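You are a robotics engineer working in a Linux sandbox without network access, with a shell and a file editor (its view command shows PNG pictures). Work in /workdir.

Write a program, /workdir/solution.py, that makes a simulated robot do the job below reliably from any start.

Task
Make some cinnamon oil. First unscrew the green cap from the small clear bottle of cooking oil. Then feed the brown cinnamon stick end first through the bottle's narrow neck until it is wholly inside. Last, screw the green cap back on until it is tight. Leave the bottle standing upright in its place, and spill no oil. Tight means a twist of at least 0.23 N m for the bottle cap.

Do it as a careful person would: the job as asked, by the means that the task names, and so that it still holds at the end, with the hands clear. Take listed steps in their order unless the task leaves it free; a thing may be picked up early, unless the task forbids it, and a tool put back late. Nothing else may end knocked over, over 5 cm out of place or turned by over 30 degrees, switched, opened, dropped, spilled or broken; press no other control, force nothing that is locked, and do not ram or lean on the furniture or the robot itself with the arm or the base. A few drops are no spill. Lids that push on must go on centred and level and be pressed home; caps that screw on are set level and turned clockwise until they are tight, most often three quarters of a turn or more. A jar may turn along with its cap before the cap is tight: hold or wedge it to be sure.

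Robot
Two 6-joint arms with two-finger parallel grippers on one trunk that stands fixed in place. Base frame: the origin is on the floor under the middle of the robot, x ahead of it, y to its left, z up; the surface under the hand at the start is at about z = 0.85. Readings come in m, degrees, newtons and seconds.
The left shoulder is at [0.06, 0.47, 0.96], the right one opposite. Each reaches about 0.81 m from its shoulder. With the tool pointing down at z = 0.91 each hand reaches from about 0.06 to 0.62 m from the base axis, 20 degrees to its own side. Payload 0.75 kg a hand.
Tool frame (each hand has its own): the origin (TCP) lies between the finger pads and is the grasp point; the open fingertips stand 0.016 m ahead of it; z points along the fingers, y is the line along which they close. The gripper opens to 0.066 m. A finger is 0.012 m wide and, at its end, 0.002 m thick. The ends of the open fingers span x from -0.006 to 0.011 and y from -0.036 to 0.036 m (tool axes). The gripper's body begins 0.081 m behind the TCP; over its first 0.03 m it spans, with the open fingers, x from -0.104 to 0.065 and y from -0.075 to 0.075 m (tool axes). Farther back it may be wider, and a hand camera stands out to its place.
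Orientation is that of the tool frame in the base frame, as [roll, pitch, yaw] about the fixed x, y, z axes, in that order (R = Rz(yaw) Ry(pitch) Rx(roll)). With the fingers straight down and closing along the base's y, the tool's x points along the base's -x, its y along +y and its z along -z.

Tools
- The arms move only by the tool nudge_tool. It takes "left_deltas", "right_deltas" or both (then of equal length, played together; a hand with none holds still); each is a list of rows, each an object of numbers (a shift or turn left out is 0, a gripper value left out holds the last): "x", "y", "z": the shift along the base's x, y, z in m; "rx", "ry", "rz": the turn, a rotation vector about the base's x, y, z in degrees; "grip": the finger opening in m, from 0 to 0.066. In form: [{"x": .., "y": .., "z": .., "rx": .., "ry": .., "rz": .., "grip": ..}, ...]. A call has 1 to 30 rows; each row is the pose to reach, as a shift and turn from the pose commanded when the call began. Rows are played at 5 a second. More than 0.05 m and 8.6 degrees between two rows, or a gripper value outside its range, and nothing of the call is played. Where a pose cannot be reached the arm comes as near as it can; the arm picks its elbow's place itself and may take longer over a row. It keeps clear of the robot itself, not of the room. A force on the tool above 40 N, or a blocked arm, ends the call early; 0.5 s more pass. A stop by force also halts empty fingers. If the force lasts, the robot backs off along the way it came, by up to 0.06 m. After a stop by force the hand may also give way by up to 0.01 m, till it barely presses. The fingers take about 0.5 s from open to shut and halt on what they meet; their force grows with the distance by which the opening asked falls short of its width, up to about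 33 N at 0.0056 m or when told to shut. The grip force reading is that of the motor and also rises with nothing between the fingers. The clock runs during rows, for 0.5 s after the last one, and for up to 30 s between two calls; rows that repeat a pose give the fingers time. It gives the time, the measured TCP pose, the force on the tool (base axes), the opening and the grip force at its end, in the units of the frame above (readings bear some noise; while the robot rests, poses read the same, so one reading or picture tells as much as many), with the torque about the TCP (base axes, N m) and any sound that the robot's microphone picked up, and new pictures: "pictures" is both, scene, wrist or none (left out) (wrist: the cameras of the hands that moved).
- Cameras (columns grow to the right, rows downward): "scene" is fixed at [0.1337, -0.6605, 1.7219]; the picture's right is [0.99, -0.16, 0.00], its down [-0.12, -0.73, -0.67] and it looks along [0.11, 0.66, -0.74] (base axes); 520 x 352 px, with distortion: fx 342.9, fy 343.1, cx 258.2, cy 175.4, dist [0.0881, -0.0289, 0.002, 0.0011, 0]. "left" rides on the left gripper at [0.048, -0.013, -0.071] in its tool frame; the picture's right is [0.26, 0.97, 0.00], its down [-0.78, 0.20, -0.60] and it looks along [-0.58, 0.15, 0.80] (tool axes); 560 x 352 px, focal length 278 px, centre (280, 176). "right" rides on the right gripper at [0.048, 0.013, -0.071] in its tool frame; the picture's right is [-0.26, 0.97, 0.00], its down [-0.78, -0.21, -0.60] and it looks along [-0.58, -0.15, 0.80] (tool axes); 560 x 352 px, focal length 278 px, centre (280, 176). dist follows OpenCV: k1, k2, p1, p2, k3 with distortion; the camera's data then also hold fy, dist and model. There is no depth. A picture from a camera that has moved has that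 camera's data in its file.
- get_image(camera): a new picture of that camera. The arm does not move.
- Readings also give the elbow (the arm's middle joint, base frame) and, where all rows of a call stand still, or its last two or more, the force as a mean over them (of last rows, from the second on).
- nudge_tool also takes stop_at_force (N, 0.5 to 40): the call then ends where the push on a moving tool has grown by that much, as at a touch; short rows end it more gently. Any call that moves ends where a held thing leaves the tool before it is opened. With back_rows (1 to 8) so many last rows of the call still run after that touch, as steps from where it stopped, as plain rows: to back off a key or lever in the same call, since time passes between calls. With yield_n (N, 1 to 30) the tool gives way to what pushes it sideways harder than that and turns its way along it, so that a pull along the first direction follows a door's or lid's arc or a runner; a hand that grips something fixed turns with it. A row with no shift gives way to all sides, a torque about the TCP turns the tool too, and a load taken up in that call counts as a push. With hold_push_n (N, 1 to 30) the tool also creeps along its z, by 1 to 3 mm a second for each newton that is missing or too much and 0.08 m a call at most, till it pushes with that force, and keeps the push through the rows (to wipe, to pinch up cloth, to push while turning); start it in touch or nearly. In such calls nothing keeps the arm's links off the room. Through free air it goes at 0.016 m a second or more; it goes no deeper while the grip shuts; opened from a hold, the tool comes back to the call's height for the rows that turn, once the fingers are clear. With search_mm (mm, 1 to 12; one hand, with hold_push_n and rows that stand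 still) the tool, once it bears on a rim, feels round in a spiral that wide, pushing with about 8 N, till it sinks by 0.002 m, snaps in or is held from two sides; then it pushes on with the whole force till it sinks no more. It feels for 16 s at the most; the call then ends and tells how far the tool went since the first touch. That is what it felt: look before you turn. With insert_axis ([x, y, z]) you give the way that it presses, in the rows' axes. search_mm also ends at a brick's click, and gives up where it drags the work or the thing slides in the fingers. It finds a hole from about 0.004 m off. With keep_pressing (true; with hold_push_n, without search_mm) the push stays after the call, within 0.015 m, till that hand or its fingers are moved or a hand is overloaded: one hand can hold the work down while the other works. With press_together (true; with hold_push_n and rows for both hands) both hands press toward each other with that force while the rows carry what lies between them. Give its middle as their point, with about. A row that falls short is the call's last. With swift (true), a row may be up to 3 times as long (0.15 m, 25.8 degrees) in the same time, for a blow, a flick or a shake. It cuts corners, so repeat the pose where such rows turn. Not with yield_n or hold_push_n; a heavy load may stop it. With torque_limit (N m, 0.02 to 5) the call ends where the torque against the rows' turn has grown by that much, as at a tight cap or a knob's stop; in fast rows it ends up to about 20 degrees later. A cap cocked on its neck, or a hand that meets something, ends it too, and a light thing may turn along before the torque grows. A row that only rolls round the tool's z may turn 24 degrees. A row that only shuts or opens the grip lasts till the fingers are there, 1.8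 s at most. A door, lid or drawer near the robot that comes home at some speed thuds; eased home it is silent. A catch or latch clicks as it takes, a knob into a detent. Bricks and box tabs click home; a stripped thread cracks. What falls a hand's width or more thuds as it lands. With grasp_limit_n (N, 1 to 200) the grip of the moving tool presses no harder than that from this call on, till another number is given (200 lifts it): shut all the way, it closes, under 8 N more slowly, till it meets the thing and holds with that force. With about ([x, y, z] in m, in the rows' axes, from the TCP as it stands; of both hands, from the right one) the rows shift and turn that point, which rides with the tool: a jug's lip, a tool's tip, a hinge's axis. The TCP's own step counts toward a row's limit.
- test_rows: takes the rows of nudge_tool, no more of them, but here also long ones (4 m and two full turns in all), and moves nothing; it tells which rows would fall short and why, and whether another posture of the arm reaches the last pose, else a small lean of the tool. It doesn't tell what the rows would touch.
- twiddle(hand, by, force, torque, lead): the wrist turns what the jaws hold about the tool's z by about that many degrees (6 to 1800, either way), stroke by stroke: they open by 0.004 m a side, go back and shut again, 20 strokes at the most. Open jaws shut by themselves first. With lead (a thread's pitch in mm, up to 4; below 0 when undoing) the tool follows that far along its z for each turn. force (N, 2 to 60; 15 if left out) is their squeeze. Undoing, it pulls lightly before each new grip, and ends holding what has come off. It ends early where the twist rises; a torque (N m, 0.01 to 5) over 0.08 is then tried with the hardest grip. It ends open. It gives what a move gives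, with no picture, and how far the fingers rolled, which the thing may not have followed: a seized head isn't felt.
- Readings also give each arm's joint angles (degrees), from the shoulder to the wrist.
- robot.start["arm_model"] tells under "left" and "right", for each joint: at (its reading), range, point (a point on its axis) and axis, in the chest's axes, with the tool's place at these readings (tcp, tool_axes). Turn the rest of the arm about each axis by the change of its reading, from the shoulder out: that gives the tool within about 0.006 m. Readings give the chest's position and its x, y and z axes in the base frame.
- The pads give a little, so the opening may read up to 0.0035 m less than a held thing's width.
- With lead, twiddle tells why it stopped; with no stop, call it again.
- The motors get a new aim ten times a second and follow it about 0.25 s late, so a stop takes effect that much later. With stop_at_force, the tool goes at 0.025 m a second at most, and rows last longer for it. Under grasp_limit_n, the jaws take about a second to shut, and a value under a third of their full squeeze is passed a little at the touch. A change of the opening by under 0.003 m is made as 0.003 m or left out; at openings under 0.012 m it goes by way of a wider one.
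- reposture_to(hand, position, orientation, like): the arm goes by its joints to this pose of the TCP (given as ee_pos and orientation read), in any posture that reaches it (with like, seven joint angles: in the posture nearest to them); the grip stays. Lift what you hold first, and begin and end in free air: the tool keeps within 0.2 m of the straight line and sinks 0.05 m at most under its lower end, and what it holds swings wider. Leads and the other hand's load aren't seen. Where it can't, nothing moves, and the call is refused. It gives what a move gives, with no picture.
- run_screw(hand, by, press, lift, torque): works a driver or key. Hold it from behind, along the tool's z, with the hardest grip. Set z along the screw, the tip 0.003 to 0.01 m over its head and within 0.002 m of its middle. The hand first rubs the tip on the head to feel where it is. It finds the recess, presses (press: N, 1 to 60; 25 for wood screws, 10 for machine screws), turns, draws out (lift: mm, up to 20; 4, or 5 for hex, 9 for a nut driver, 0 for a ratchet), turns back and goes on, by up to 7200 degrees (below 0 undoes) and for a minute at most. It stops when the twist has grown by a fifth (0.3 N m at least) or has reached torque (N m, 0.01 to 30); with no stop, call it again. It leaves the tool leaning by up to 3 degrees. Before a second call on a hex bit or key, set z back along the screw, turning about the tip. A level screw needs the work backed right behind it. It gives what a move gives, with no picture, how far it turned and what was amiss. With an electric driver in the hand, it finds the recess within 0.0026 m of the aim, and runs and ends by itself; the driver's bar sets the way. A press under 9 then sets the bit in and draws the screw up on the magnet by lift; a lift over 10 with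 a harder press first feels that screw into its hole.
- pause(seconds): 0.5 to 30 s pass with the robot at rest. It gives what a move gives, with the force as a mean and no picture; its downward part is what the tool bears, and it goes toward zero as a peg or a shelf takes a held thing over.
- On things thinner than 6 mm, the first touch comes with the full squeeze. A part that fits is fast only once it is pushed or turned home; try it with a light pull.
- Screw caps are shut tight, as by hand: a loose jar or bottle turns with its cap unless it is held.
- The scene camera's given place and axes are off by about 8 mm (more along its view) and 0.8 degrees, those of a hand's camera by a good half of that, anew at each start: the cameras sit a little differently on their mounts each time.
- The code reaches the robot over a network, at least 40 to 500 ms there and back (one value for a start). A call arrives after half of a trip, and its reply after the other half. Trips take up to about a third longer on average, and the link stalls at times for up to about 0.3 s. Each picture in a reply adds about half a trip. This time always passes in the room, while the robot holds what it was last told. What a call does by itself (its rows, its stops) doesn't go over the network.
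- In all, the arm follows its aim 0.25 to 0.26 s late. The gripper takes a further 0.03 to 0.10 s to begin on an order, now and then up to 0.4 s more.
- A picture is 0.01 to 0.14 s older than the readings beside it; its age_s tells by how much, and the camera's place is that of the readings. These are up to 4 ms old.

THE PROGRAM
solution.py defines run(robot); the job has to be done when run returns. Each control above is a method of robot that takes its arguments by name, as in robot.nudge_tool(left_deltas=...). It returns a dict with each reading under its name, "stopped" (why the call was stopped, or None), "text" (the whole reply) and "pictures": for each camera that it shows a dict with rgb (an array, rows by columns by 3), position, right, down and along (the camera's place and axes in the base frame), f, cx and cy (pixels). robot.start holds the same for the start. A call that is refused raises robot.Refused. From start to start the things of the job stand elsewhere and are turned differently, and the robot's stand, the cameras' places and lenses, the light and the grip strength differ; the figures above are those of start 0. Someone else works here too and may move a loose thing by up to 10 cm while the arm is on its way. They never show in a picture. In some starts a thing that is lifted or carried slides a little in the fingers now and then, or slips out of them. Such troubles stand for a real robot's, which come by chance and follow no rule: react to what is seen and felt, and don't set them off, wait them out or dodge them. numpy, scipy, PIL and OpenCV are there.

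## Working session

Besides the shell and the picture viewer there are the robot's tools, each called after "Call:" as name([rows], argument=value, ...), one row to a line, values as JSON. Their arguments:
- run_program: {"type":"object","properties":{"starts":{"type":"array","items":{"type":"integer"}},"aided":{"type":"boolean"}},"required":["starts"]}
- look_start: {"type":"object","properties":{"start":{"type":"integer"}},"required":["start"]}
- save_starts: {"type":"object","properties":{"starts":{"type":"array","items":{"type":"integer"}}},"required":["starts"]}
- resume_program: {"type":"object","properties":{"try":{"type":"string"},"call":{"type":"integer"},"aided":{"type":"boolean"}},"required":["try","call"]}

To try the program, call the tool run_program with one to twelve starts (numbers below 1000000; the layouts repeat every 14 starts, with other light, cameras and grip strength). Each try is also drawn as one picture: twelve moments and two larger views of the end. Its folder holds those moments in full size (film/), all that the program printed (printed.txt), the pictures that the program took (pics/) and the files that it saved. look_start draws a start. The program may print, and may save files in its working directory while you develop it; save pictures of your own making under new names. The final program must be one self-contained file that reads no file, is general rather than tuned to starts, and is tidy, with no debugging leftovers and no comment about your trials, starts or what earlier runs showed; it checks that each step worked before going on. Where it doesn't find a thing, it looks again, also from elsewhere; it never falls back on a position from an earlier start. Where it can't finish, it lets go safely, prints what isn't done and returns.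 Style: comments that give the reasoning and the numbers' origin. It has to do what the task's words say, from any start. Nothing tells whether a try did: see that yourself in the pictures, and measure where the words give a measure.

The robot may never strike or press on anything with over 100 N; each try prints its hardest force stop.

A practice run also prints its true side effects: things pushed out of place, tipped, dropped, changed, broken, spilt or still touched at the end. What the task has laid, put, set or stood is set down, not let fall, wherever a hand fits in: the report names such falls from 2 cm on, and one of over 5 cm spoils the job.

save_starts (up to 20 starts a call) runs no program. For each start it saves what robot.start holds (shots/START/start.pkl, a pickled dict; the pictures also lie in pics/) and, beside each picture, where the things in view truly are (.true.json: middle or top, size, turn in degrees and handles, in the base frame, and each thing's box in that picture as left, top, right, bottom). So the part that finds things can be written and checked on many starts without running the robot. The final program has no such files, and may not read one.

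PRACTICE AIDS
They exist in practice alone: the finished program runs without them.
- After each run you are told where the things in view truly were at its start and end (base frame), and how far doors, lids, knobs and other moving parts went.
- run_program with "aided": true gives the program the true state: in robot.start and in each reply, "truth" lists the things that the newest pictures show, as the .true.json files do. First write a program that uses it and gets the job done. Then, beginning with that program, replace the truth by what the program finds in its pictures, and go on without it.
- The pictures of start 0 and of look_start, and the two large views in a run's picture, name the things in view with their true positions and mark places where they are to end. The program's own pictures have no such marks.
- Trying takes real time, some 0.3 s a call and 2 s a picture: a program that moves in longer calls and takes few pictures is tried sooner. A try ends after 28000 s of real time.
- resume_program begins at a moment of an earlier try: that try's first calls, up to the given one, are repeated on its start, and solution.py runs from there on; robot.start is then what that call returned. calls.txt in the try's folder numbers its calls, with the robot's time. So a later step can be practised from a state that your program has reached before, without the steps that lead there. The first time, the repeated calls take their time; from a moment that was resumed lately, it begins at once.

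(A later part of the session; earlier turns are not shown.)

```bash
cd /workdir; ls dev runs | head -80; cat dev/b.sh; cat dev/p1_base.py; cat dev/p3_arm.py
```

```text
dev:
b.sh
ba.py
capfit.py
d.sh
e1.py
e2.py
e3.py
fing.py
fr.py
fr2.py
lib0.py
lib1.py
m.png
mont.py
off.py
ov.py
p1_base.py
p2_vision.py
p3_arm.py
p4_job.py
r.sh
res.py
show.py
slide.py
sum.py
t1.py
t2.py
t3.py
t4.py
t5.py
t6.py
t7.py
t8.py
tail.py
x1.py
x2.py
x3.py
x4.py

runs:
002_start0
004_start0
004_start14
004_start28
005_start14
006_start0
006_start28
007_start0
007_start28
008_start0
009_start0
010_start0
011_start0
012_start0
013_start0
014_start0
015_start0
016_start0
017_start0
018_start0
019_start0
020_start1
020_start10
020_start11
020_start12
020_start2
020_start3
020_start4
020_start5
020_start6
020_start7
020_start8
020_start9
021_start13
021_start15
021_start16
021_start17
021_start18
021_start19
#!/bin/bash
cd /workdir; cat dev/p[0-9]_*.py "$@" dev/tail.py > solution.py; python3 -m py_compile solution.py
import warnings
from contextlib import suppress
from itertools import chain

import cv2
import numpy as np
from scipy.ndimage import map_coordinates
from scipy.optimize import least_squares
from scipy.spatial.distance import cdist
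from scipy.spatial.transform import Rotation

# Sizes of the things (m), measured in calibrated close views.
COUNTER = 0.850                 # height of the work top
BOTTLE_R = 0.027
CAP_R, CAP_H = 0.0157, 0.016
CAP_Z = COUNTER + 0.173         # middle of the shut cap on the standing bottle
MOUTH_Z = COUNTER + 0.178
PITCH = 0.0044                  # the cap rises 3.3 mm over the three quarter turn of its thread
RING_R, RING_Z = 0.0144, COUNTER + 0.1615       # middle line of the tamper ring
STICK_L, STICK_W, STICK_H = 0.085, 0.014, 0.011
OPEN = 0.066
UP = np.array([0.0, 0.0, 1.0])


class Trouble(Exception):
    """Something did not work."""


class Refusal(Trouble):
    """The robot would not make a move."""


# ---------------------------------------------------------------- geometry

def unit(v):
    v = np.asarray(v, float)
    return v / np.linalg.norm(v, axis=-1, keepdims=True)


def turn(vector):
    """Rotation matrix of a rotation vector in degrees."""
    return Rotation.from_rotvec(np.asarray(vector, float), degrees=True).as_matrix()


def turn_of(R):
    """Rotation vector, in degrees, of a rotation matrix."""
    return Rotation.from_matrix(R).as_rotvec(degrees=True)


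def angle(a, b):
    return float(np.degrees(np.arccos(np.clip(unit(a) @ unit(b), -1, 1))))


def swing(a, b):
    """The smallest rotation that takes direction a to direction b."""
    axis = np.cross(unit(a), unit(b))
    return turn(axis / max(np.linalg.norm(axis), 1e-9) * angle(a, b))


def flat(heading):
    return np.array([np.cos(np.radians(heading)), np.sin(np.radians(heading)), 0.0])


def heading_of(v):
    return float(np.degrees(np.arctan2(v[1], v[0])))


def at_height(p, z):
    return np.array([p[0], p[1], z])


def tool(heading, pitch, roll=0.0):
    """Tool axes: fingers along `heading`, `pitch` degrees below level. At roll 0
    they close level and the camera hangs below (or behind) them."""
    z = flat(heading) * np.cos(np.radians(pitch)) - UP * np.sin(np.radians(pitch))
    y = flat(heading + 90)
    return np.column_stack([np.cross(y, z), y, z]) @ turn([0, 0, roll])


def across(axis):
    """Two unit vectors square to `axis` and to each other."""
    a = unit(np.cross(axis, np.eye(3)[np.argmin(np.abs(axis))]))
    return np.array([a, np.cross(axis, a)])


# ---------------------------------------------------------------- the arms

JOINTS = [0, 1, 3, 4, 5, 6]     # the third of the seven readings belongs to no joint
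STILL = 0.04                    # degrees; a smaller move of a joint is left out
# The hand in its tool frame: the body with its camera and the wrist; and a finger, from its pad outward.
BODY = np.array([[x, y, z] for x in np.linspace(-0.104, 0.07, 6) for y in np.linspace(-0.075, 0.075, 5) for z in (-0.081, -0.13)]
                + [[x, y, z] for x in (-0.04, 0.04) for y in (-0.04, 0.04) for z in (-0.17, -0.22)])
FINGER = np.array([[x, y, z] for x in (-0.01, 0.015) for y, z in ((0.003, 0.016), (0.017, -0.015), (0.03, -0.05))])


class Link:
    """The robot, and its newest readings."""

    def __init__(self, robot):
        self.robot, self.reading, self.arms = robot, robot.start, []

    def call(self, control, **arguments):
        try:
            reply = getattr(self.robot, control)(**arguments)
        except self.robot.Refused as refusal:
            raise Refusal(f"the robot refused {control}: {refusal}") from None
        if "left_ee_pos" in reply:
            self.reading = reply
        if reply["stopped"]:
            for arm in self.arms:
                arm.aim = arm.joints()      # a stop makes the measured poses the commanded ones
            raise Trouble(reply["stopped"])
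        return reply

    def scene(self):
        return View(self.call("get_image", camera="scene")["pictures"]["scene"])


class Arm:
    """One arm. All poses are true ones, as far as the calibration knows them: the
    joints' zeros are off by up to 4 degrees, which is most of the readings' error."""

    def __init__(self, link, hand):
        self.link, self.hand = link, hand
        link.arms.append(self)
        start = link.robot.start
        model, chest = start["arm_model"][hand], np.array(start["chest position"])
        self.home = np.array(model["at"])[JOINTS]
        self.limits = np.array(model["range"])[JOINTS]
        self.pivots = np.array(model["point"])[JOINTS] + chest
        self.axes = unit(np.array(model["axis"])[JOINTS])
        self.tcp = np.array(model["tcp"]) + chest
        self.tool_axes = Rotation.from_matrix(np.array(model["tool_axes"]).T).as_matrix()
        self.shoulder = self.pivots[1]
        self.hand_sign = np.sign(self.axes[0, 2])       # the two arms mirror each other
        self.zero, self.shift, self.mount_shift = np.zeros(6), np.zeros(3), np.zeros(3)
        self.load = np.zeros((0, 3))                    # points of a held thing, in the tool frame
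        self.aim = self.joints()                        # the joint angles last commanded
        self.learnt = np.zeros((2, 6))                  # corrections to band() in the present posture
        picture = View(start["pictures"][hand])
        p, R = self.read_pose()
        self.mount = R.T @ (picture.origin - p), Rotation.from_matrix(R.T @ picture.axes).as_matrix()

    # ---- kinematics

    def chain(self, q):
        """Tool place and axes, and each joint's pivot and axis, at joint angles q."""
        R, t, pivots, axes = np.eye(3), np.zeros(3), [], []
        for pivot, axis, step in zip(self.pivots, self.axes, turn(self.axes * (q - self.home)[:, None])):
            pivots.append(R @ pivot + t)
            axes.append(R @ axis)
            t = t + R @ (pivot - step @ pivot)
            R = R @ step
        return R @ self.tcp + t, R @ self.tool_axes, np.array(pivots), np.array(axes)

    def _gap(self, q, p, R):
        """Pose error at q (a radian counts as the hand's length, 0.2 m) and its Jacobian per degree."""
        here, axes_here, pivots, axes = self.chain(q)
        gap = np.r_[p - here, 0.2 * np.radians(turn_of(R @ axes_here.T))]
        return gap, np.radians(np.vstack([np.cross(axes, here - pivots).T, 0.2 * axes.T]))

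    def solve_near(self, p, R, q):
        """Joint readings, found from q on, at which the tool truly has this pose; or None."""
        for _ in range(40):
            gap, J = self._gap(q + self.zero, p - self.shift, R)
            if np.linalg.norm(gap) < 3e-5:
                return q
            step = np.linalg.solve(J.T @ J + 3e-9 * np.eye(6), J.T @ gap)
            q = np.clip(q + step * min(1, 25 / np.abs(step).max()), self.limits[:, 0] + 2, self.limits[:, 1] - 2)
        return None

    def solve(self, p, R):
        """As solve_near, in the posture whose forearm is least rolled."""
        waist = self.heading(p) * self.hand_sign
        found = [self.solve_near(p, R, np.array([waist, 10, 90, roll, pitch, spin], float))
                 for roll, pitch, spin in ((0, 60, 0), (0, -50, 0), (0, 60, 140), (0, 60, -140),
                                           (0, -50, 140), (0, -50, -140))]
        return min((q for q in found if q is not None), key=lambda q: abs(q[3]) + 0.1 * abs(q[5]), default=None)

    def hull(self, q):
        """Points all over the hand and what it holds, at joint readings q."""
        p, R = self.pose(q)
        finger = FINGER + [0, self.opening() / 2, 0]
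        return p + np.vstack([BODY, finger, finger * [1, -1, 1], self.load]) @ R.T

    def heading(self, p):
        return heading_of(p - self.shoulder)

    # ---- readings

    def read(self, name):
        return self.link.reading[f"{self.hand}_{name}"]

    def read_pose(self):
        return np.array(self.read("ee_pos")), Rotation.from_euler("xyz", self.read("orientation"), degrees=True).as_matrix()

    def joints(self):
        """The joint readings; the finer reading of the tool's pose undoes their rounding."""
        q = np.array(self.read("joint angles"))[JOINTS]
        gap, J = self._gap(q, *self.read_pose())
        return q + np.linalg.solve(J.T @ J + 1e-5 * np.eye(6), J.T @ gap)

    def pose(self, q=None):
        p, R = self.chain((self.joints() if q is None else q) + self.zero)[:2]
        return p + self.shift, R

    def opening(self):
        return self.read("gripper_width")

    def grips(self, widths):
        return widths[0] < self.opening() < widths[1] and self.read("gripper_force") > 5

    def view(self, picture, q):
        p, R = self.pose(q)
        return View(picture, p + R @ (self.mount[0] + self.mount_shift), R @ self.mount[1])

    def picture(self, grip=None):
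        """A picture at rest, and the joint readings."""
        self.play([self.command(self.joints())] * (1 if grip is None else 3), grip, pictures="wrist")
        return self.link.reading["pictures"][self.hand], self.joints()

    def look(self):
        return self.view(*self.picture())

    # ---- moves

    def band(self, q):
        """How far the command must lie from each joint to get it moving down and up its range: friction
        and sag hold it until then. The figures are the means of 130 free moves."""
        reach = np.linalg.norm((self.chain(q)[0] - self.shoulder)[:2])
        return np.array([[-0.13, -0.5 - 2.9 * reach, -0.7, -0.2, -0.36, -0.18], [0.13, -0.25, 0.0, 0.2, 0.12, 0.18]])

    def command(self, q, way=0.0):
        """The command that brings joints moving `way` to q. One that is to stay is held
        midway in its band: at the edge it would creep on by half a millimetre a second."""
        low, high = self.band(q) + self.learnt
        return q + np.where(way > STILL, high, np.where(way < -STILL, low, (low + high) / 2))

    def play(self, aims, grip=None, **options):
        """Commands these joint angles one after the other."""
        steps = []
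        for before, aim in zip([self.aim] + aims, aims):
            (p0, R0), (p, R) = self.chain(before)[:2], self.chain(aim)[:2]
            count = int(max(np.linalg.norm(p - p0) / 0.045, np.linalg.norm(turn_of(R @ R0.T)) / 8.3)) + 1   # a row's limits
            steps += list(np.linspace(before, aim, count + 1)[1:])
        for first in range(0, len(steps), 30):
            p0, R0 = self.chain(self.aim)[:2]
            rows = []
            for self.aim in steps[first:first + 30]:
                p, R = self.chain(self.aim)[:2]
                rows.append(dict(zip(("x", "y", "z", "rx", "ry", "rz"), map(float, np.r_[p - p0, turn_of(R @ R0.T)]))))
            if grip is not None:
                rows[0]["grip"] = grip
            self.link.call("nudge_tool", **{f"{self.hand}_deltas": rows}, **options)

    def line(self, p, R, step):
        """Joint readings along the straight way to a pose, `step` m or 6 degrees apart."""
        q = self.joints()
        p0, R0 = self.pose(q)
        rotation = turn_of(R @ R0.T)
        count = int(np.ceil(max(np.linalg.norm(p - p0) / step, np.linalg.norm(rotation) / 6, 1e-6)))
        path = [q]
        for share in np.arange(1, count + 1) / count:
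            q = self.solve_near(p0 + share * (p - p0), turn(share * rotation) @ R0, q)
            if q is None:
                raise Trouble(f"the {self.hand} hand cannot reach {np.round(p, 3)} on a straight way")
            path.append(q)

    def glide(self, p, R, step=0.02, free=False, **options):
        """Moves straight to a pose, once. After a `free` move, one that touched nothing, it notes
        how far each joint stayed behind its command: that depends on posture and load."""
        path = self.line(p, R, step)
        ways = [path[-1] - path[0]] * (len(path) - 1) if len(path) < 6 else 3 * np.diff(path, axis=0)
        aims = [self.command(q, way) for q, way in zip(path[1:], ways)]
        self.play(aims + aims[-1:] * 3 + [self.command(path[-1])], **options)
        if free:
            q = self.joints()
            self.learnt = np.where([ways[-1] < -STILL, ways[-1] > STILL], np.clip(aims[-1] - q - self.band(q), -1.6, 1.6), self.learnt)
        dbg("go fine", self.hand, mm(self.pose()[0] - p), round(self.off(p, R)[1], 1), (path[-1] - path[0]).round(1), (self.joints() - path[-1]).round(2))

    def off(self, p, R):
        here, axes = self.pose()
        return np.linalg.norm(p - here), np.linalg.norm(turn_of(R @ axes.T))

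    def move(self, p, R, within=0.003, tries=5, **options):
        """Moves straight to a pose in free air and corrects until the readings are there."""
        for _ in range(tries):
            far, turned = self.off(p, R)
            if far < within and turned < max(0.5, 400 * within):
                return
            self.glide(p, R, free=True, **options)
        if self.off(p, R)[0] > within + 0.006:
            raise Trouble(f"the {self.hand} hand did not get to {np.round(p, 3)}")

    def travel(self, q, splits=2):
        """Goes by the joints to the readings q: straight rows stall where the wrist is stretched out."""
        self.learnt = np.zeros((2, 6))
        aim = np.clip(self.command(q, q - self.joints()), *self.limits.T)
        p, R = self.chain(aim)[:2]
        with warnings.catch_warnings():
            warnings.simplefilter("ignore")     # a level tool is in gimbal lock; any of its angle triples will do
            orientation = Rotation.from_matrix(R).as_euler("xyz", degrees=True)
        try:
            self.link.call("reposture_to", hand=self.hand, position=p.tolist(), orientation=orientation.tolist(),
                           like=np.insert(aim, 2, 0.0).tolist())
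        except Refusal:
            if not splits:
                raise
            dbg("split")
            for stop in ((self.joints() + q) / 2, q):       # a wide swing is refused, but its halves are not
                self.travel(stop, splits - 1)
            return
        self.aim = aim
        if self.off(*self.pose(q))[0] > 0.03:
            raise Trouble(f"the {self.hand} arm did not arrive")

    def grip(self, opening, force=None):
        """Opens or shuts the fingers where the hand is."""
        limit = {} if force is None else {"grasp_limit_n": force}
        self.play([self.aim] * 4, grip=opening, **limit)

    def lean(self, shift):
        """Has the hand press on what it touches, as if to move on by `shift`."""
        q = self.joints()
        p, R = self.pose(q)
        goal = self.line(p + shift, R, 1.0)[-1]
        self.play([self.command(goal, goal - q)])

    def twist(self, by, step):
        """Turns the downward hand about its own axis, anticlockwise from above, rising with the thread."""
        aims = []
        for turned in np.linspace(0, by, int(np.ceil(abs(by) / step)) + 1)[1:]:
            q = self.aim + [0, 0, 0, 0, 0, turned]
            p, R = self.pose(q)
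            aims.append(self.solve_near(p + UP * PITCH * turned / 360, R, q))
        if any(aim is None for aim in aims):
            raise Trouble(f"the {self.hand} wrist cannot turn any farther")
        self.play(aims + aims[-1:] * 2)

    # ---- calibration

    def calibrate(self, sightings, known=None):
        """Finds the joints' zeros from sightings [(joint readings, cap's middle in camera axes)]
        of one standing cap. Gives that cap's middle and the worst misfit, in standard errors.
        The spreads of the zeros are those of fits to 40 views an arm."""
        def misfit(x):
            gaps = []
            for q, seen in sightings:
                p, R = self.chain(q + x[:6])[:2]
                gap = ((at_height(x[9:11], CAP_Z) - p - x[6:9]) @ R - self.mount[0] - x[11:]) @ self.mount[1] - seen
                distance, way = np.linalg.norm(seen), unit(seen)
                # Sideways a picture is good to a pixel; the distance comes from the size, to 2 %.
                gaps.append((gap - way * (gap @ way)) / (0.0004 + 0.002 * distance)
                            + way * (gap @ way) / (0.001 + 0.013 * distance))
            place = np.zeros(2) if known is None else (x[9:11] - known[:2]) / 0.002
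            sideways = 1e-4 if known is None else 0.008
            return np.concatenate(gaps + [x[:6] / [0.6, 0.8, 0.8, 3, 3, 3], x[6:9] / [sideways, sideways, 0.004],
                                          place, x[11:] / 0.0007])
        p, R = self.pose(sightings[-1][0])
        guess = np.r_[self.zero, self.shift, (p + R @ (self.mount[0] + self.mount[1] @ sightings[-1][1]))[:2], 0, 0, 0]
        fit = least_squares(misfit, guess, x_scale=np.r_[np.ones(6), np.full(8, 0.005)])
        self.zero, self.shift, self.mount_shift = fit.x[:6], fit.x[6:9], fit.x[11:]
        return at_height(fit.x[9:], CAP_Z), np.linalg.norm(fit.fun[:3 * len(sightings)].reshape(-1, 3), axis=1).max()
```

```bash
cd /workdir; cat dev/p4_job.py
```

```text
# ---------------------------------------------------------------- the job

WORK = np.array([0.33, 0.12, CAP_Z])    # the left hand reaches the cap from above here, the right one from the side
HANDY = np.array([0.40, -0.16, COUNTER])  # here the right hand can take the stick, clear of the bottle
SPARE = np.array([0.32, 0.24, COUNTER])   # a free spot before the left arm
STICK_VIEW = np.array([-0.024, 0, 0.07])  # with its middle here in the tool frame, the camera sees the whole stick
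GRIP_Z = COUNTER + 0.085                # the bottle's straight wall, under its shoulder
CAP_DEPTH = 0.006                       # the cap's middle this far beyond the TCP keeps the fingertips off the ring
PINCH = np.array([0.004, 0, 0.0115])    # the stick lies here in the tool frame, between the last 9 mm of the pads
STUB = 0.018                            # and this much of it stands out behind them, so that a small slide does not lose it
# Openings that tell that the fingers hold a thing: its width, less up to 3.5 mm that the pads give.
BOTTLE_GRIP, CAP_GRIP, STICK_GRIP = (0.044, 0.056), (0.026, 0.034), (0.007, 0.017)
TIGHT = 0.30                            # N m; the 0.23 asked for, and the scatter of the wrist's friction
SPIN = 168.0                            # the last joint's range is 175 degrees either way

# Places to look from: degrees aside from the straight reach, pitch, roll, and the thing's x and z in the tool frame.
RIGHT_VIEWS = [(0, 50, 0, -0.04, 0.17), (0, 50, 70, -0.015, 0.10), (0, 50, -70, -0.015, 0.10),
               (22, 10, 0, -0.04, 0.13), (-22, 10, 0, -0.04, 0.13), (0, 5, 0, -0.06, 0.15)]
LEFT_VIEWS = [(0, 55, 0, -0.04, 0.16), (25, 55, 0, -0.01, 0.09), (-25, 55, 0, -0.01, 0.09),
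              (0, 90, 0, 0, 0.10), (0, 90, 110, 0, 0.05), (0, 90, -110, 0, 0.05)]


class Job:
    def __init__(self, robot):
        self.link = Link(robot)
        self.left, self.right = Arm(self.link, "left"), Arm(self.link, "right")
        self.bottle = None          # where the bottle stands now, at the height of its shut cap
        self.place = None           # where it belongs
        self.shut = True            # whether the cap is on it
        self.holding = False        # whether the right hand has its fingers round it
        self.stick_seen = []        # where the stick lay when last seen
        self.stick = None           # once picked up: its free end and its direction in the right hand's frame
        self.cap_depth = CAP_DEPTH  # how far beyond the left TCP the held cap's middle was last seen
        self.first_scene = View(robot.start["pictures"]["scene"])

    # ---- getting about

    def beside_bottle(self, points):
        """The points' least distance from the bottle."""
        if self.bottle is None:
            return 1.0
        beside = np.linalg.norm(points[:, :2] - self.bottle[:2], axis=1) - BOTTLE_R
        return np.hypot(np.maximum(beside, 0), np.maximum(points[:, 2] - CAP_Z - CAP_H / 2, 0)).min()

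    def clearance(self, arm, q, other=None):
        """The hand's least distance from the counter, the bottle and the other hand's points."""
        points = arm.hull(q)
        apart = 1.0 if other is None else cdist(points, other).min() - 0.02
        return min(points[:, 2].min() - COUNTER, self.beside_bottle(points), apart)

    def go(self, arm, q):
        """Goes to the joint readings q, by way of raised postures if the hand would else pass too near something."""
        partner = self.right if arm is self.left else self.left
        other, here = partner.hull(partner.joints()), arm.joints()
        routes = [[q]]
        for rise in (0.05, 0.10, 0.16):
            vias = []
            for end in (here, q):
                p, R = arm.pose(end)
                vias.append(arm.solve_near(p + rise * (UP - 0.6 * flat(arm.heading(p))), R, end))
            routes += [route + [q] for route in (vias[:1], vias[1:], vias) if all(via is not None for via in route)]
        enough = min(0.03, self.clearance(arm, here, other), self.clearance(arm, q, other)) - 0.003

        def room(route):
            return min(enough, *(self.clearance(arm, a + share * (b - a), other)
                                 for a, b in zip([here] + route, route) for share in np.linspace(0, 1, 16)))
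        route = next((route for route in routes if room(route) >= enough), None) or max(routes, key=room)
        dbg("go", arm.hand, q.round(0), len(route), "room %.3f" % room(route))
        if room(route) < min(enough, 0.008):
            raise Trouble(f"there is no free way for the {arm.hand} hand")
        for stop in route:
            arm.travel(stop)

    def reach(self, arm, p, R):
        q = arm.solve(p, R)
        if q is None:
            raise Trouble(f"the {arm.hand} hand cannot reach {np.round(p, 3)}")
        self.go(arm, q)

    def face(self, arm, target, aside, pitch, roll, x, z):
        """Brings the target before the hand's camera, with a flatter hand where it is far off."""
        for flatter in range(0, 50, 8):
            R = tool(arm.heading(target) + aside, max(pitch - flatter, 0), roll)
            q = arm.solve(target - R @ [x, 0, z], R)
            if q is not None and self.beside_bottle(arm.hull(q)) > 0.015:
                self.go(arm, q)
                return True
        return False

    def withdraw(self, arm, by=0.075):
        """Opens the hand and backs it off along its fingers."""
        arm.grip(OPEN)
        arm.load = np.zeros((0, 3))
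        p, R = arm.pose()
        arm.move(p - by * R[:, 2], R, 0.008, step=0.012)

    def lay_down(self, arm, spot):
        """Puts what the hand holds on the counter: the fingertips stop 2 mm short of it."""
        p, R = at_height(spot, COUNTER + 0.019), tool(arm.heading(spot), 85)
        self.reach(arm, p + 0.08 * UP, R)
        arm.glide(p + 0.012 * UP, R, step=0.008)
        arm.glide(p, R, step=0.004)
        self.withdraw(arm)

    def empty_right_hand(self):
        """Frees the right hand of the bottle or the stick, from wherever a move has ended."""
        arm = self.right
        p, R = arm.pose()
        if self.holding:
            self.withdraw(arm)
            self.holding = False
        elif arm.grips(STICK_GRIP):
            # It may hang in the neck: draw it out upward first.
            if self.beside_bottle(p + arm.load @ R.T) < 0.02:
                arm.move(at_height(p, MOUTH_Z + STICK_L + 0.01), R, 0.006, step=0.006)
            self.lay_down(arm, HANDY)
        elif self.clearance(arm, arm.joints()) < 0.02:
            self.withdraw(arm)
        elif arm.opening() < OPEN - 0.005:
            arm.grip(OPEN)
        arm.load = np.zeros((0, 3))

    def search(self, in_scene, in_hand):
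        """Places where a thing may be: by the scene camera, then by the right hand's from all over the counter."""
        yield from in_scene(self.link.scene())
        yield from in_scene(self.first_scene)
        for x, y in ((0.42, -0.08), (0.30, -0.08), (0.33, 0.10), (0.50, 0.08), (0.54, -0.10), (0.52, -0.28), (0.36, -0.28)):
            if self.face(self.right, np.array([x, y, COUNTER + 0.08]), 0, 55, 0, -0.07, 0.24):
                yield from in_hand(self.right.look())
                yield from in_scene(self.link.scene())

    # ---- calibration

    def check_cameras(self):
        for arm in (self.left, self.right):
            pictures = []
            for opening in (0.045, OPEN):
                pictures.append((arm.picture(grip=opening)[0], arm.opening()))
            origin, axes, agree = fit_mount(pictures, *arm.mount)
            dbg(arm.hand, "mount", mm(origin - arm.mount[0]), turn_of(axes @ arm.mount[1].T).round(1), agree)
            if agree > 0.5:
                arm.mount = origin, axes

    def cap_near(self, view, near, within):
        caps = [cap for cap in caps_in(view) if abs(cap[2] - CAP_Z) < 0.04 and np.linalg.norm((cap - near)[:2]) < within]
        return caps[0] if caps else None

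    def survey(self, arm, cap, views, known=None):
        """Looks at the cap from several sides, which calibrates the arm and places the cap; None if
        it isn't there. Views that don't agree mean that the bottle was moved in between: begin anew."""
        for _ in range(3):
            sightings, worst = [], 0
            for number, place in enumerate(views):
                if not self.face(arm, cap, *place):
                    continue
                picture, q = arm.picture()
                view = arm.view(picture, q)
                seen = self.cap_near(view, cap, 0.15)
                if seen is None:
                    dbg("no cap")
                    if number == 0 or len(sightings) < number - 1:
                        return None
                    continue
                before = arm.zero, arm.shift, arm.mount_shift
                sightings.append((q, view.local(seen)))
                cap, worst = arm.calibrate(sightings, known)
                dbg(arm.hand, mm(seen), mm(cap), "worst %.1f" % worst, arm.zero.round(1), mm(arm.shift), mm(arm.mount_shift))
                if worst > 5:
                    (arm.zero, arm.shift, arm.mount_shift), cap = before, at_height(seen, CAP_Z)
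                self.bottle = cap
                if worst > 5:
                    break
            if worst <= 5 and len(sightings) >= 3:
                return cap
        return None

    # ---- the bottle

    def find_bottle(self):
        if self.shut:
            for guess in self.search(caps_in_scene, lambda view: [cap for cap in caps_in(view) if on_counter(cap)]):
                self.bottle = at_height(guess, CAP_Z)
                dbg("guess", mm(guess))
                if self.survey(self.right, self.bottle, RIGHT_VIEWS) is not None:
                    return
        else:       # the ring is too thin for the scene camera
            for ring in self.search(lambda view: [], lambda view: [find_ring(view, view.on_level(view.centre, RING_Z), 0.12)]):
                if ring is not None:
                    self.bottle = at_height(ring, CAP_Z)
                    return
        raise Trouble("the oil bottle was not found")

    def face_bottle(self):
        """Lines the open right hand up before the standing bottle, and gives that last view of it. The
        fingers clear it by only 6 mm a side, so this goes on till a look no longer changes the aim."""
        arm, seen = self.right, self.bottle
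        self.empty_right_hand()
        for _ in range(8):
            if seen is None:
                self.find_bottle()
            R = tool(arm.heading(self.bottle), 5)
            before = at_height(self.bottle, GRIP_Z) - 0.065 * R[:, 2]
            if np.any(np.array(arm.off(before, R)) > [0.025, 5]):
                self.reach(arm, before, R)
            arm.move(before, R, 0.0015, tries=3)
            view = arm.look()
            seen = self.cap_near(view, self.bottle, 0.15) if self.shut else find_ring(view, self.bottle, 0.03)
            if seen is not None:
                moved, self.bottle = np.linalg.norm((seen - self.bottle)[:2]), at_height(seen, CAP_Z)
                dbg("before bottle", mm(seen), "moved", mm(moved), truth())
                if moved < 0.004:
                    return view
        raise Trouble("the oil bottle is not where it was seen")

    def hold_bottle(self):
        """Grips the bottle from the side, once the right hand faces it."""
        arm = self.right
        R = tool(arm.heading(self.bottle), 5)
        self.holding = True
        arm.move(at_height(self.bottle, GRIP_Z) + 0.002 * R[:, 2], R, 0.0015, tries=3, step=0.008)
        arm.grip(0.0, 200)
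        dbg("bottle grip", arm.opening(), arm.read("gripper_force"), truth())
        if not arm.grips(BOTTLE_GRIP):
            raise Trouble("the fingers did not close on the bottle")
        if self.place is None:
            self.place = self.bottle

    def carry_bottle(self, goal):
        """Carries the held bottle towards the goal, 20 mm over the counter: enough for a slide in the fingers, too
        little to fall over from. Dragged it would tip, so every 50 mm a look tells whether it has slid."""
        arm, start, slid = self.right, at_height(self.bottle, GRIP_Z), 0.0
        gripped = arm.look()
        wall, (p, R0) = wall_pixels(gripped, start), arm.pose()
        held = R0.T @ (start - p)
        try:
            for stage in np.linspace(start, at_height(goal, GRIP_Z), int(np.linalg.norm((goal - start)[:2]) / 0.05) + 2):
                R = turn(UP * (arm.heading(stage) - arm.heading(start))) @ R0
                arm.move(stage - R @ held + (0.02 + slid) * UP, R, 0.004, step=0.01)
                before, slid = slid, wall_slide(gripped, arm.look(), wall)
                dbg("stage", mm(slid), mm(arm.pose()[0] + R @ held), truth())
                if slid > 0.022 or slid - before > 0.014:
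                    break       # it touches the counter, or the fingers near its shoulder: take it anew
        finally:
            p, R = arm.pose()
            floor = GRIP_Z - (R @ held)[2] + slid
            for height in (0.008, 0.002, -0.003, -0.003):
                if arm.pose()[0][2] > floor + height:
                    arm.glide(at_height(p, floor + height), R, step=0.004)
                if arm.pose()[0][2] > floor + height + 0.006:
                    break       # it stands already
            self.bottle = at_height(arm.pose()[0] + R @ held, CAP_Z)
            dbg("set down", mm(arm.pose()[0] + R @ held), arm.opening(), truth())

    def bring_bottle(self, goal):
        """Sees to it that the bottle stands at the goal, and leaves the right hand facing it."""
        for _ in range(6):
            view = self.face_bottle()
            if np.linalg.norm((self.bottle - goal)[:2]) < 0.012:
                return view
            self.hold_bottle()
            self.carry_bottle(goal)
        raise Trouble("the bottle could not be carried")

    def fetch_bottle(self):
        self.bring_bottle(WORK)
        if self.survey(self.left, self.bottle, LEFT_VIEWS, self.bottle) is None:
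            raise Trouble("the left hand's camera does not see the cap")

    def return_bottle(self):
        self.go(self.left, self.left.home)
        self.bring_bottle(self.place)
        self.go(self.right, self.right.home)

    # ---- the cap

    def over_bottle(self, height, spin):
        """Brings the left hand straight down over the bottle, with its last joint at `spin`; gives its axes."""
        arm, p = self.left, self.bottle + height * UP
        q = arm.solve(p, tool(arm.heading(p), 90))
        if q is None:
            raise Trouble("the left hand cannot reach the bottle from above")
        q[5] = spin
        self.go(arm, q)
        return arm.pose(q)[1]

    def cap_in_fingers(self, z):
        """The middle of the cap at height z, in the frame of the left hand whose open fingers are round it."""
        view = self.left.look()
        p, R = self.left.pose()
        cap, _, share = fit_cap(view, at_height(p, z), play=1e-4)
        dbg("cap in fingers", mm(R.T @ (cap - p)), round(share, 2))
< truncated lines 294-350 >
...pose()
        for deeper in (0, 0.005, 0.01):     # it may have slid towards the fingertips
            cap, axis, share = fit_cap(view, p + R @ [0, 0, self.cap_depth + deeper], -R[:, 2])
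            if share > 0.7:
                self.cap_depth = (cap - p) @ R[:, 2]
                dbg("held cap", mm(R.T @ (cap - p)), np.degrees(axis @ R)[:2].round(1), round(share, 2))
                return (cap - CAP_H / 2 * axis - p) @ R, axis @ R
        raise Trouble("the cap is not seen in the left hand")

    def set_cap_on(self):
        """Sets the cap level on the neck and lets it go. It has about 1 mm of play there, so the hand's camera steers it by
        the ring till it hovers close over the mouth. The bottle is left free to centre itself."""
        arm = self.left
        if not arm.grips(CAP_GRIP):
            self.regain_cap()
        upright = self.over_bottle(0.065, SPIN)
        hover = 0.012
        for _ in range(24):
            view = arm.look()
            p, R = arm.pose()
            (rim, axis), ring = self.held_cap(view), find_ring(view, self.bottle, 0.012, play=1e-4)
            if ring is None:
                arm.move(self.bottle + 0.065 * UP, upright, 0.005)
                raise Trouble("the open neck is not seen under the cap")
            self.bottle, mouth = at_height(ring, CAP_Z), at_height(ring, MOUTH_Z)
            # A tilt of a few degrees is within the fit's error, and within the cap's play.
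            level = swing(upright @ axis, UP) @ upright if angle(axis, -UP) > 5 else upright
            gap = p + R @ rim - mouth
            dbg("gap", mm(gap), truth())
            if np.linalg.norm(gap[:2]) < 0.0007 and gap[2] < 0.0055:
                # Try it 5 mm deep. On the rim it would stay behind, or tilt in the fingers.
                arm.glide(mouth - 0.005 * UP - level @ rim, level, step=0.003)
                rim, axis = self.held_cap(arm.look())
                p, R = arm.pose()
                dbg("tried", mm(p + R @ rim - mouth), angle(R @ axis, UP), truth())
                if (p + R @ rim)[2] < MOUTH_Z - 0.0025 and angle(R @ axis, UP) < 7:
                    arm.glide(mouth - 0.011 * UP - level @ rim, level, step=0.003)
                    dbg("seated", mm(arm.pose()[0] + R @ rim - mouth), truth())
                    self.withdraw(arm, 0.03)
                    self.shut = True
                    return
                arm.glide(at_height(p + R @ rim, MOUTH_Z + 0.008) - R @ rim, R, step=0.004)
            else:
                arm.glide(mouth + hover * UP - level @ rim, level, step=0.008, free=True)
                hover = 0.004
        raise Trouble("the cap does not go over the neck")

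    def regain_cap(self):
        raise Trouble("the cap is lost")

    def tighten(self):
        """One clockwise stroke of the wrist. Gives how far it turned and the greatest twist beyond the wrist's
        own friction. The twist builds up over the last 30 degrees of the thread, to about 0.4 N m at its end."""
        arm = self.left
        arm.lean(-0.003 * UP)
        start, readings, since = arm.joints()[5], [], 0
        while arm.aim[5] > -SPIN and since < 28:
            step = 4 if since else 14
            arm.twist(-step, 5)
            readings.append(arm.read("ft_torque")[2])
            twist = readings[-1] - min(np.median(readings), 0.15)
            if twist > 0.45:
                break
            since = since + 4 if twist > 0.12 else 0
        dbg("tight", readings[-9:], round(start - arm.joints()[5]), np.median(readings), arm.opening(), truth())
        return start - arm.joints()[5], max(readings[-3:]) - min(np.median(readings), 0.15)

    def screw_on(self):
        if not self.shut:
            self.bring_bottle(WORK)
            self.set_cap_on()
        self.face_bottle()
        self.hold_bottle()
        turned = 0
        for _ in range(2):
            if not self.grip_cap(CAP_Z + 0.75 * PITCH, SPIN):
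                raise Trouble("the cap is not on the neck")
            stroke, twist = self.tighten()
            turned += stroke
            self.withdraw(self.left, 0.04)
            if twist > TIGHT:
                break
        # A cap that binds long before its three quarter turn sits askew; one that never binds has not taken the thread.
        if twist <= TIGHT or turned < 200:
            self.unscrew()
            raise Trouble("the cap has not taken the thread")

    # ---- the stick

    def find_stick(self):
        """The lying stick's middle and direction, seen closely by the right hand's camera."""
        for middle, _, _ in chain(self.stick_seen, self.search(sticks_in, sticks_in)):
            dbg("stick guess", mm(middle))
            if self.face(self.right, middle, 0, 75, 0, -0.04, 0.17):
                self.stick_seen = sticks_in(self.right.look())[:1]
                if self.stick_seen:
                    dbg("stick", self.stick_seen)
                    return self.stick_seen[0][:2]
        raise Trouble("the cinnamon stick was not found")

    def stick_grip(self, middle, way):
        """How to pinch the lying stick: the hand's pose, and the direction of the end that stays free.
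        That is None if it can only be had by its middle with a slanting hand, to fetch it nearer."""
        arm = self.right
        # Pinched with much lean it would later hang from a steep hand, which hardly reaches the bottle.
        grips = [(4 * abs(lean - 10), lean, 0, STICK_L / 2 - STUB) for lean in (10, 18, 0, 25)]
        # Fingers that close askew swivel the light stick into line.
        grips += [(500 + lean + 2 * abs(skew), lean, skew, 0) for lean in (25, 33, 40) for skew in range(-45, 46, 15)]
        choices = []
        for free in (way, -way):
            for cost, lean, skew, back in grips:
                R = tool(heading_of(free) + skew, 90 - lean)
                p = middle - back * free - R @ PINCH
                p[2] = COUNTER + 0.001 - (R @ [0.0093, 0, 0.016])[2]    # the fingers' lowest corner just off the counter
                choices.append((cost + 0.3 * angle(flat(arm.heading(p)), flat(heading_of(free) + skew)), p, R, free if back else None))
        for _, p, R, free in sorted(choices, key=lambda choice: choice[0]):
            if np.linalg.norm(p - 0.2 * R[:, 2] - arm.shoulder) < 0.61:
                qs = [arm.solve(at, R) for at in (p, middle - R @ STICK_VIEW)]
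                if all(q is not None and q[2] > 30 and self.beside_bottle(arm.hull(q)) > 0.015 for q in qs):
                    return p, R, free
        raise Trouble("the cinnamon stick is out of reach")

    def pinch_stick(self):
        """Goes down to the stick and pinches it, unless the looks on the way show that it has been moved.
        Tells whether it is now held by one end."""
        arm = self.right
        middle, way = self.find_stick()
        p, R, free = self.stick_grip(middle, way)
        self.reach(arm, middle - R @ STICK_VIEW, R)
        for allowed in (0.012, 0.006):
            self.stick_seen = sticks_in(arm.look())[:1]
            dbg("stick close", [(mm(m - middle), round(abs(w @ way), 3), mm(l)) for m, w, l in self.stick_seen], free, truth())
            if not self.stick_seen or np.linalg.norm(self.stick_seen[0][0] - middle) > allowed or abs(self.stick_seen[0][1] @ way) < 0.98:
                return False
            p, middle = p + self.stick_seen[0][0] - middle, self.stick_seen[0][0]
            arm.move(p - 0.02 * R[:, 2], R, 0.002, grip=0.05, step=0.01)
        for _ in range(2):
            arm.glide(p, R, step=0.005)
        dbg("down", mm(arm.pose()[0] - p), arm.read("force"))
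        arm.grip(0.0, 15)       # half the full squeeze: rolled bark is brittle
        p, R = arm.pose()
        dbg("stick grip", arm.opening(), arm.read("gripper_force"), truth())
        if not arm.grips(STICK_GRIP):
            return False
        if free is None:
            arm.move(p + 0.012 * UP, R, 0.004, step=0.005)
            p, R = at_height(HANDY, p[2]), turn(UP * (arm.heading(HANDY) - heading_of(R[:, 2]))) @ R
            arm.move(p + 0.012 * UP, R, 0.004, step=0.012)
            arm.glide(p, R, step=0.004)
            self.stick_seen = [(HANDY, way, STICK_L)]
            return False
        self.stick, self.stick_seen = (R.T @ (middle + STICK_L / 2 * free - p), R.T @ free), []
        arm.load = self.stick[0] - np.outer([0, 0.03], self.stick[1])
        arm.move(p + 0.055 * unit(UP - R[:, 2]), R, 0.008, step=0.01)
        dbg("stick up", arm.opening(), mm(self.stick[0]), truth())
        return True

    def watch(self, aside):
        """Has the left hand's camera look at the bottle's mouth from the side, past the cap in its fingers."""
        if not self.face(self.left, at_height(self.bottle, MOUTH_Z + 0.025), aside, 38, -90, 0, 0.12):
            raise Trouble("the left hand cannot look at the bottle's mouth")

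    def stick_pose(self, height):
        """The right hand's pose that hangs the stick upright with its end `height` over the mouth."""
        tip, way = self.stick
        R = tool(self.right.heading(self.bottle) + 30, 10, 180)
        R = swing(R @ way, -UP) @ R
        return at_height(self.bottle, MOUTH_Z + height) - R @ tip, R

    def sight_stick(self):
        """The held stick as the left camera sees it, in the right hand's frame: the eye, the normal of the plane through the
        stick's middle line, and the ray to its end. The ring places the camera, so that all is relative to the mouth."""
        view = self.left.look()
        ring = find_ring(view, self.bottle, 0.015)
        if ring is None:
            raise Trouble("the bottle's mouth is not seen")
        view.origin = view.origin + at_height(self.bottle, RING_Z) - ring
        p, R = self.right.pose()
        tip, way = p + R @ self.stick[0], R @ self.stick[1]
        pixels = hanging_stick(view, tip - 0.05 * way, tip)
        keep("stick", pixels=pixels, guess=view.project(np.array([tip - 0.05 * way, tip])), ring=ring)
        if pixels is None:
            raise Trouble("the stick is not seen over the mouth")
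        rays = view.ray(pixels) @ R
        return (view.origin - p) @ R, unit(np.cross(*rays)), rays[1]

    def place_stick(self, sights):
        """Fits the stick's end and direction in the hand to the sights; gives how far that shifts the end."""
        tip, way = self.stick

        def misfit(x):
            end, gaps = tip + x[:3], []
            for eye, normal, ray in sights:
                # Its middle line is good to half a pixel, its blunt end to three.
                gaps += [(end - eye) @ normal / 0.0003, unit(way + x[3:]) @ normal / 0.01,
                         (end - eye) @ np.cross(normal, ray) / 0.002]
            return np.r_[gaps, x[:3] / 0.01, x[3:] / 0.2]
        x = least_squares(misfit, np.zeros(6), x_scale=0.01).x
        self.stick = tip + x[:3], unit(way + x[3:])
        self.right.load = self.stick[0] - np.outer([0, 0.03], self.stick[1])
        dbg("stick fit", mm(x[:3]), round(angle(way, self.stick[1]), 1), truth())
        return np.linalg.norm(x[:3])

    def feed_stick(self):
        """Hangs the stick over the mouth, where it has 4 mm of play all round, and lowers it in as far as the fingers allow."""
        arm = self.right
        p, R = self.stick_pose(0.03)
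        self.reach(arm, p - 0.07 * flat(heading_of(R[:, 2])) + 0.01 * UP, R)
        arm.move(p, R)
        for side in (25, -25, 25, -25, 25):
            sights = [self.sight_stick()]
            self.watch(side)
            shift = self.place_stick(sights + [self.sight_stick()])
            if shift < 0.003:
                break
            arm.move(*self.stick_pose(0.015), 0.002, step=0.006)
        else:
            raise Trouble("the stick does not keep still in the fingers")
        arm.move(*self.stick_pose(0.008), 0.0012, step=0.006)
        arm.glide(*self.stick_pose(-0.01), step=0.005)
        eye, normal, _ = self.sight_stick()
        p, R = arm.pose()
        beside = abs(((at_height(self.bottle, MOUTH_Z) - p) @ R - eye) @ normal)
        dbg("in", mm(beside), mm(p - self.stick_pose(-0.01)[0]), truth())
        if beside > 0.007 or arm.off(*self.stick_pose(-0.01))[0] > 0.007:
            raise Trouble("the stick has missed the mouth")
        depth = (self.stick[0] - PINCH) @ self.stick[1] - 0.02
        arm.glide(*self.stick_pose(-depth), step=0.005)
        dbg("deep", mm(depth), mm(arm.pose()[0] - self.stick_pose(-depth)[0]), truth())
        arm.grip(0.04)
        self.withdraw(arm)
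        dbg("dropped", truth())

    def put_stick_in(self):
        view = self.bring_bottle(WORK)
        # A stick that slipped from the fingers over the mouth may be inside already.
        if self.stick is not None and stick_inside(view, self.bottle):
            return
        self.watch(-25)
        for _ in range(8):
            if self.pinch_stick():
                break
            self.withdraw(self.right, 0.03)
        else:
            raise Trouble("the cinnamon stick could not be picked up")
        mark(self, "feed_stick")
        self.feed_stick()
        if not stick_inside(self.face_bottle(), self.bottle):
            raise Trouble("the cinnamon stick is not seen wholly inside the bottle")

    # ---- giving up

    def let_go(self):
        """Puts down whatever the hands hold and takes them out of the way."""
        def empty_left_hand():
            if self.left.grips(CAP_GRIP) and not self.shut:
                self.lay_down(self.left, SPARE)
            else:
                self.withdraw(self.left, 0.04)

        for step in (empty_left_hand, self.empty_right_hand, lambda: self.go(self.left, self.left.home),
                     lambda: self.place is None or self.bring_bottle(self.place), self.empty_right_hand,
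                     lambda: self.go(self.right, self.right.home)):
            with suppress(Trouble):
                step()


STEPS = [(Job.check_cameras, "checking the cameras"),
         (Job.fetch_bottle, "fetching the bottle"),
         (Job.unscrew, "unscrewing the cap"),
         (Job.put_stick_in, "putting the cinnamon stick in"),
         (Job.screw_on, "screwing the cap on tight"),
         (Job.return_bottle, "standing the bottle in its place")]


def run(robot):
    job = Job(robot)
    for number, (step, name) in enumerate(STEPS):
        mark(job, step.__name__)
        # Each step begins by looking at how things stand, so after a setback it can simply be run again.
        for _ in range(5):
            try:
                step(job)
                break
            except Trouble as trouble:
                print(f"Setback in {name}: {trouble}.")
                dbg("TROUBLE", trouble, truth())
        else:
            job.let_go()
            print("Not done:", ", ".join(name for _, name in STEPS[number:]) + ".")
            return
    print("Done: the stick is in the oil, the cap is tight and the bottle stands in its place.")
```

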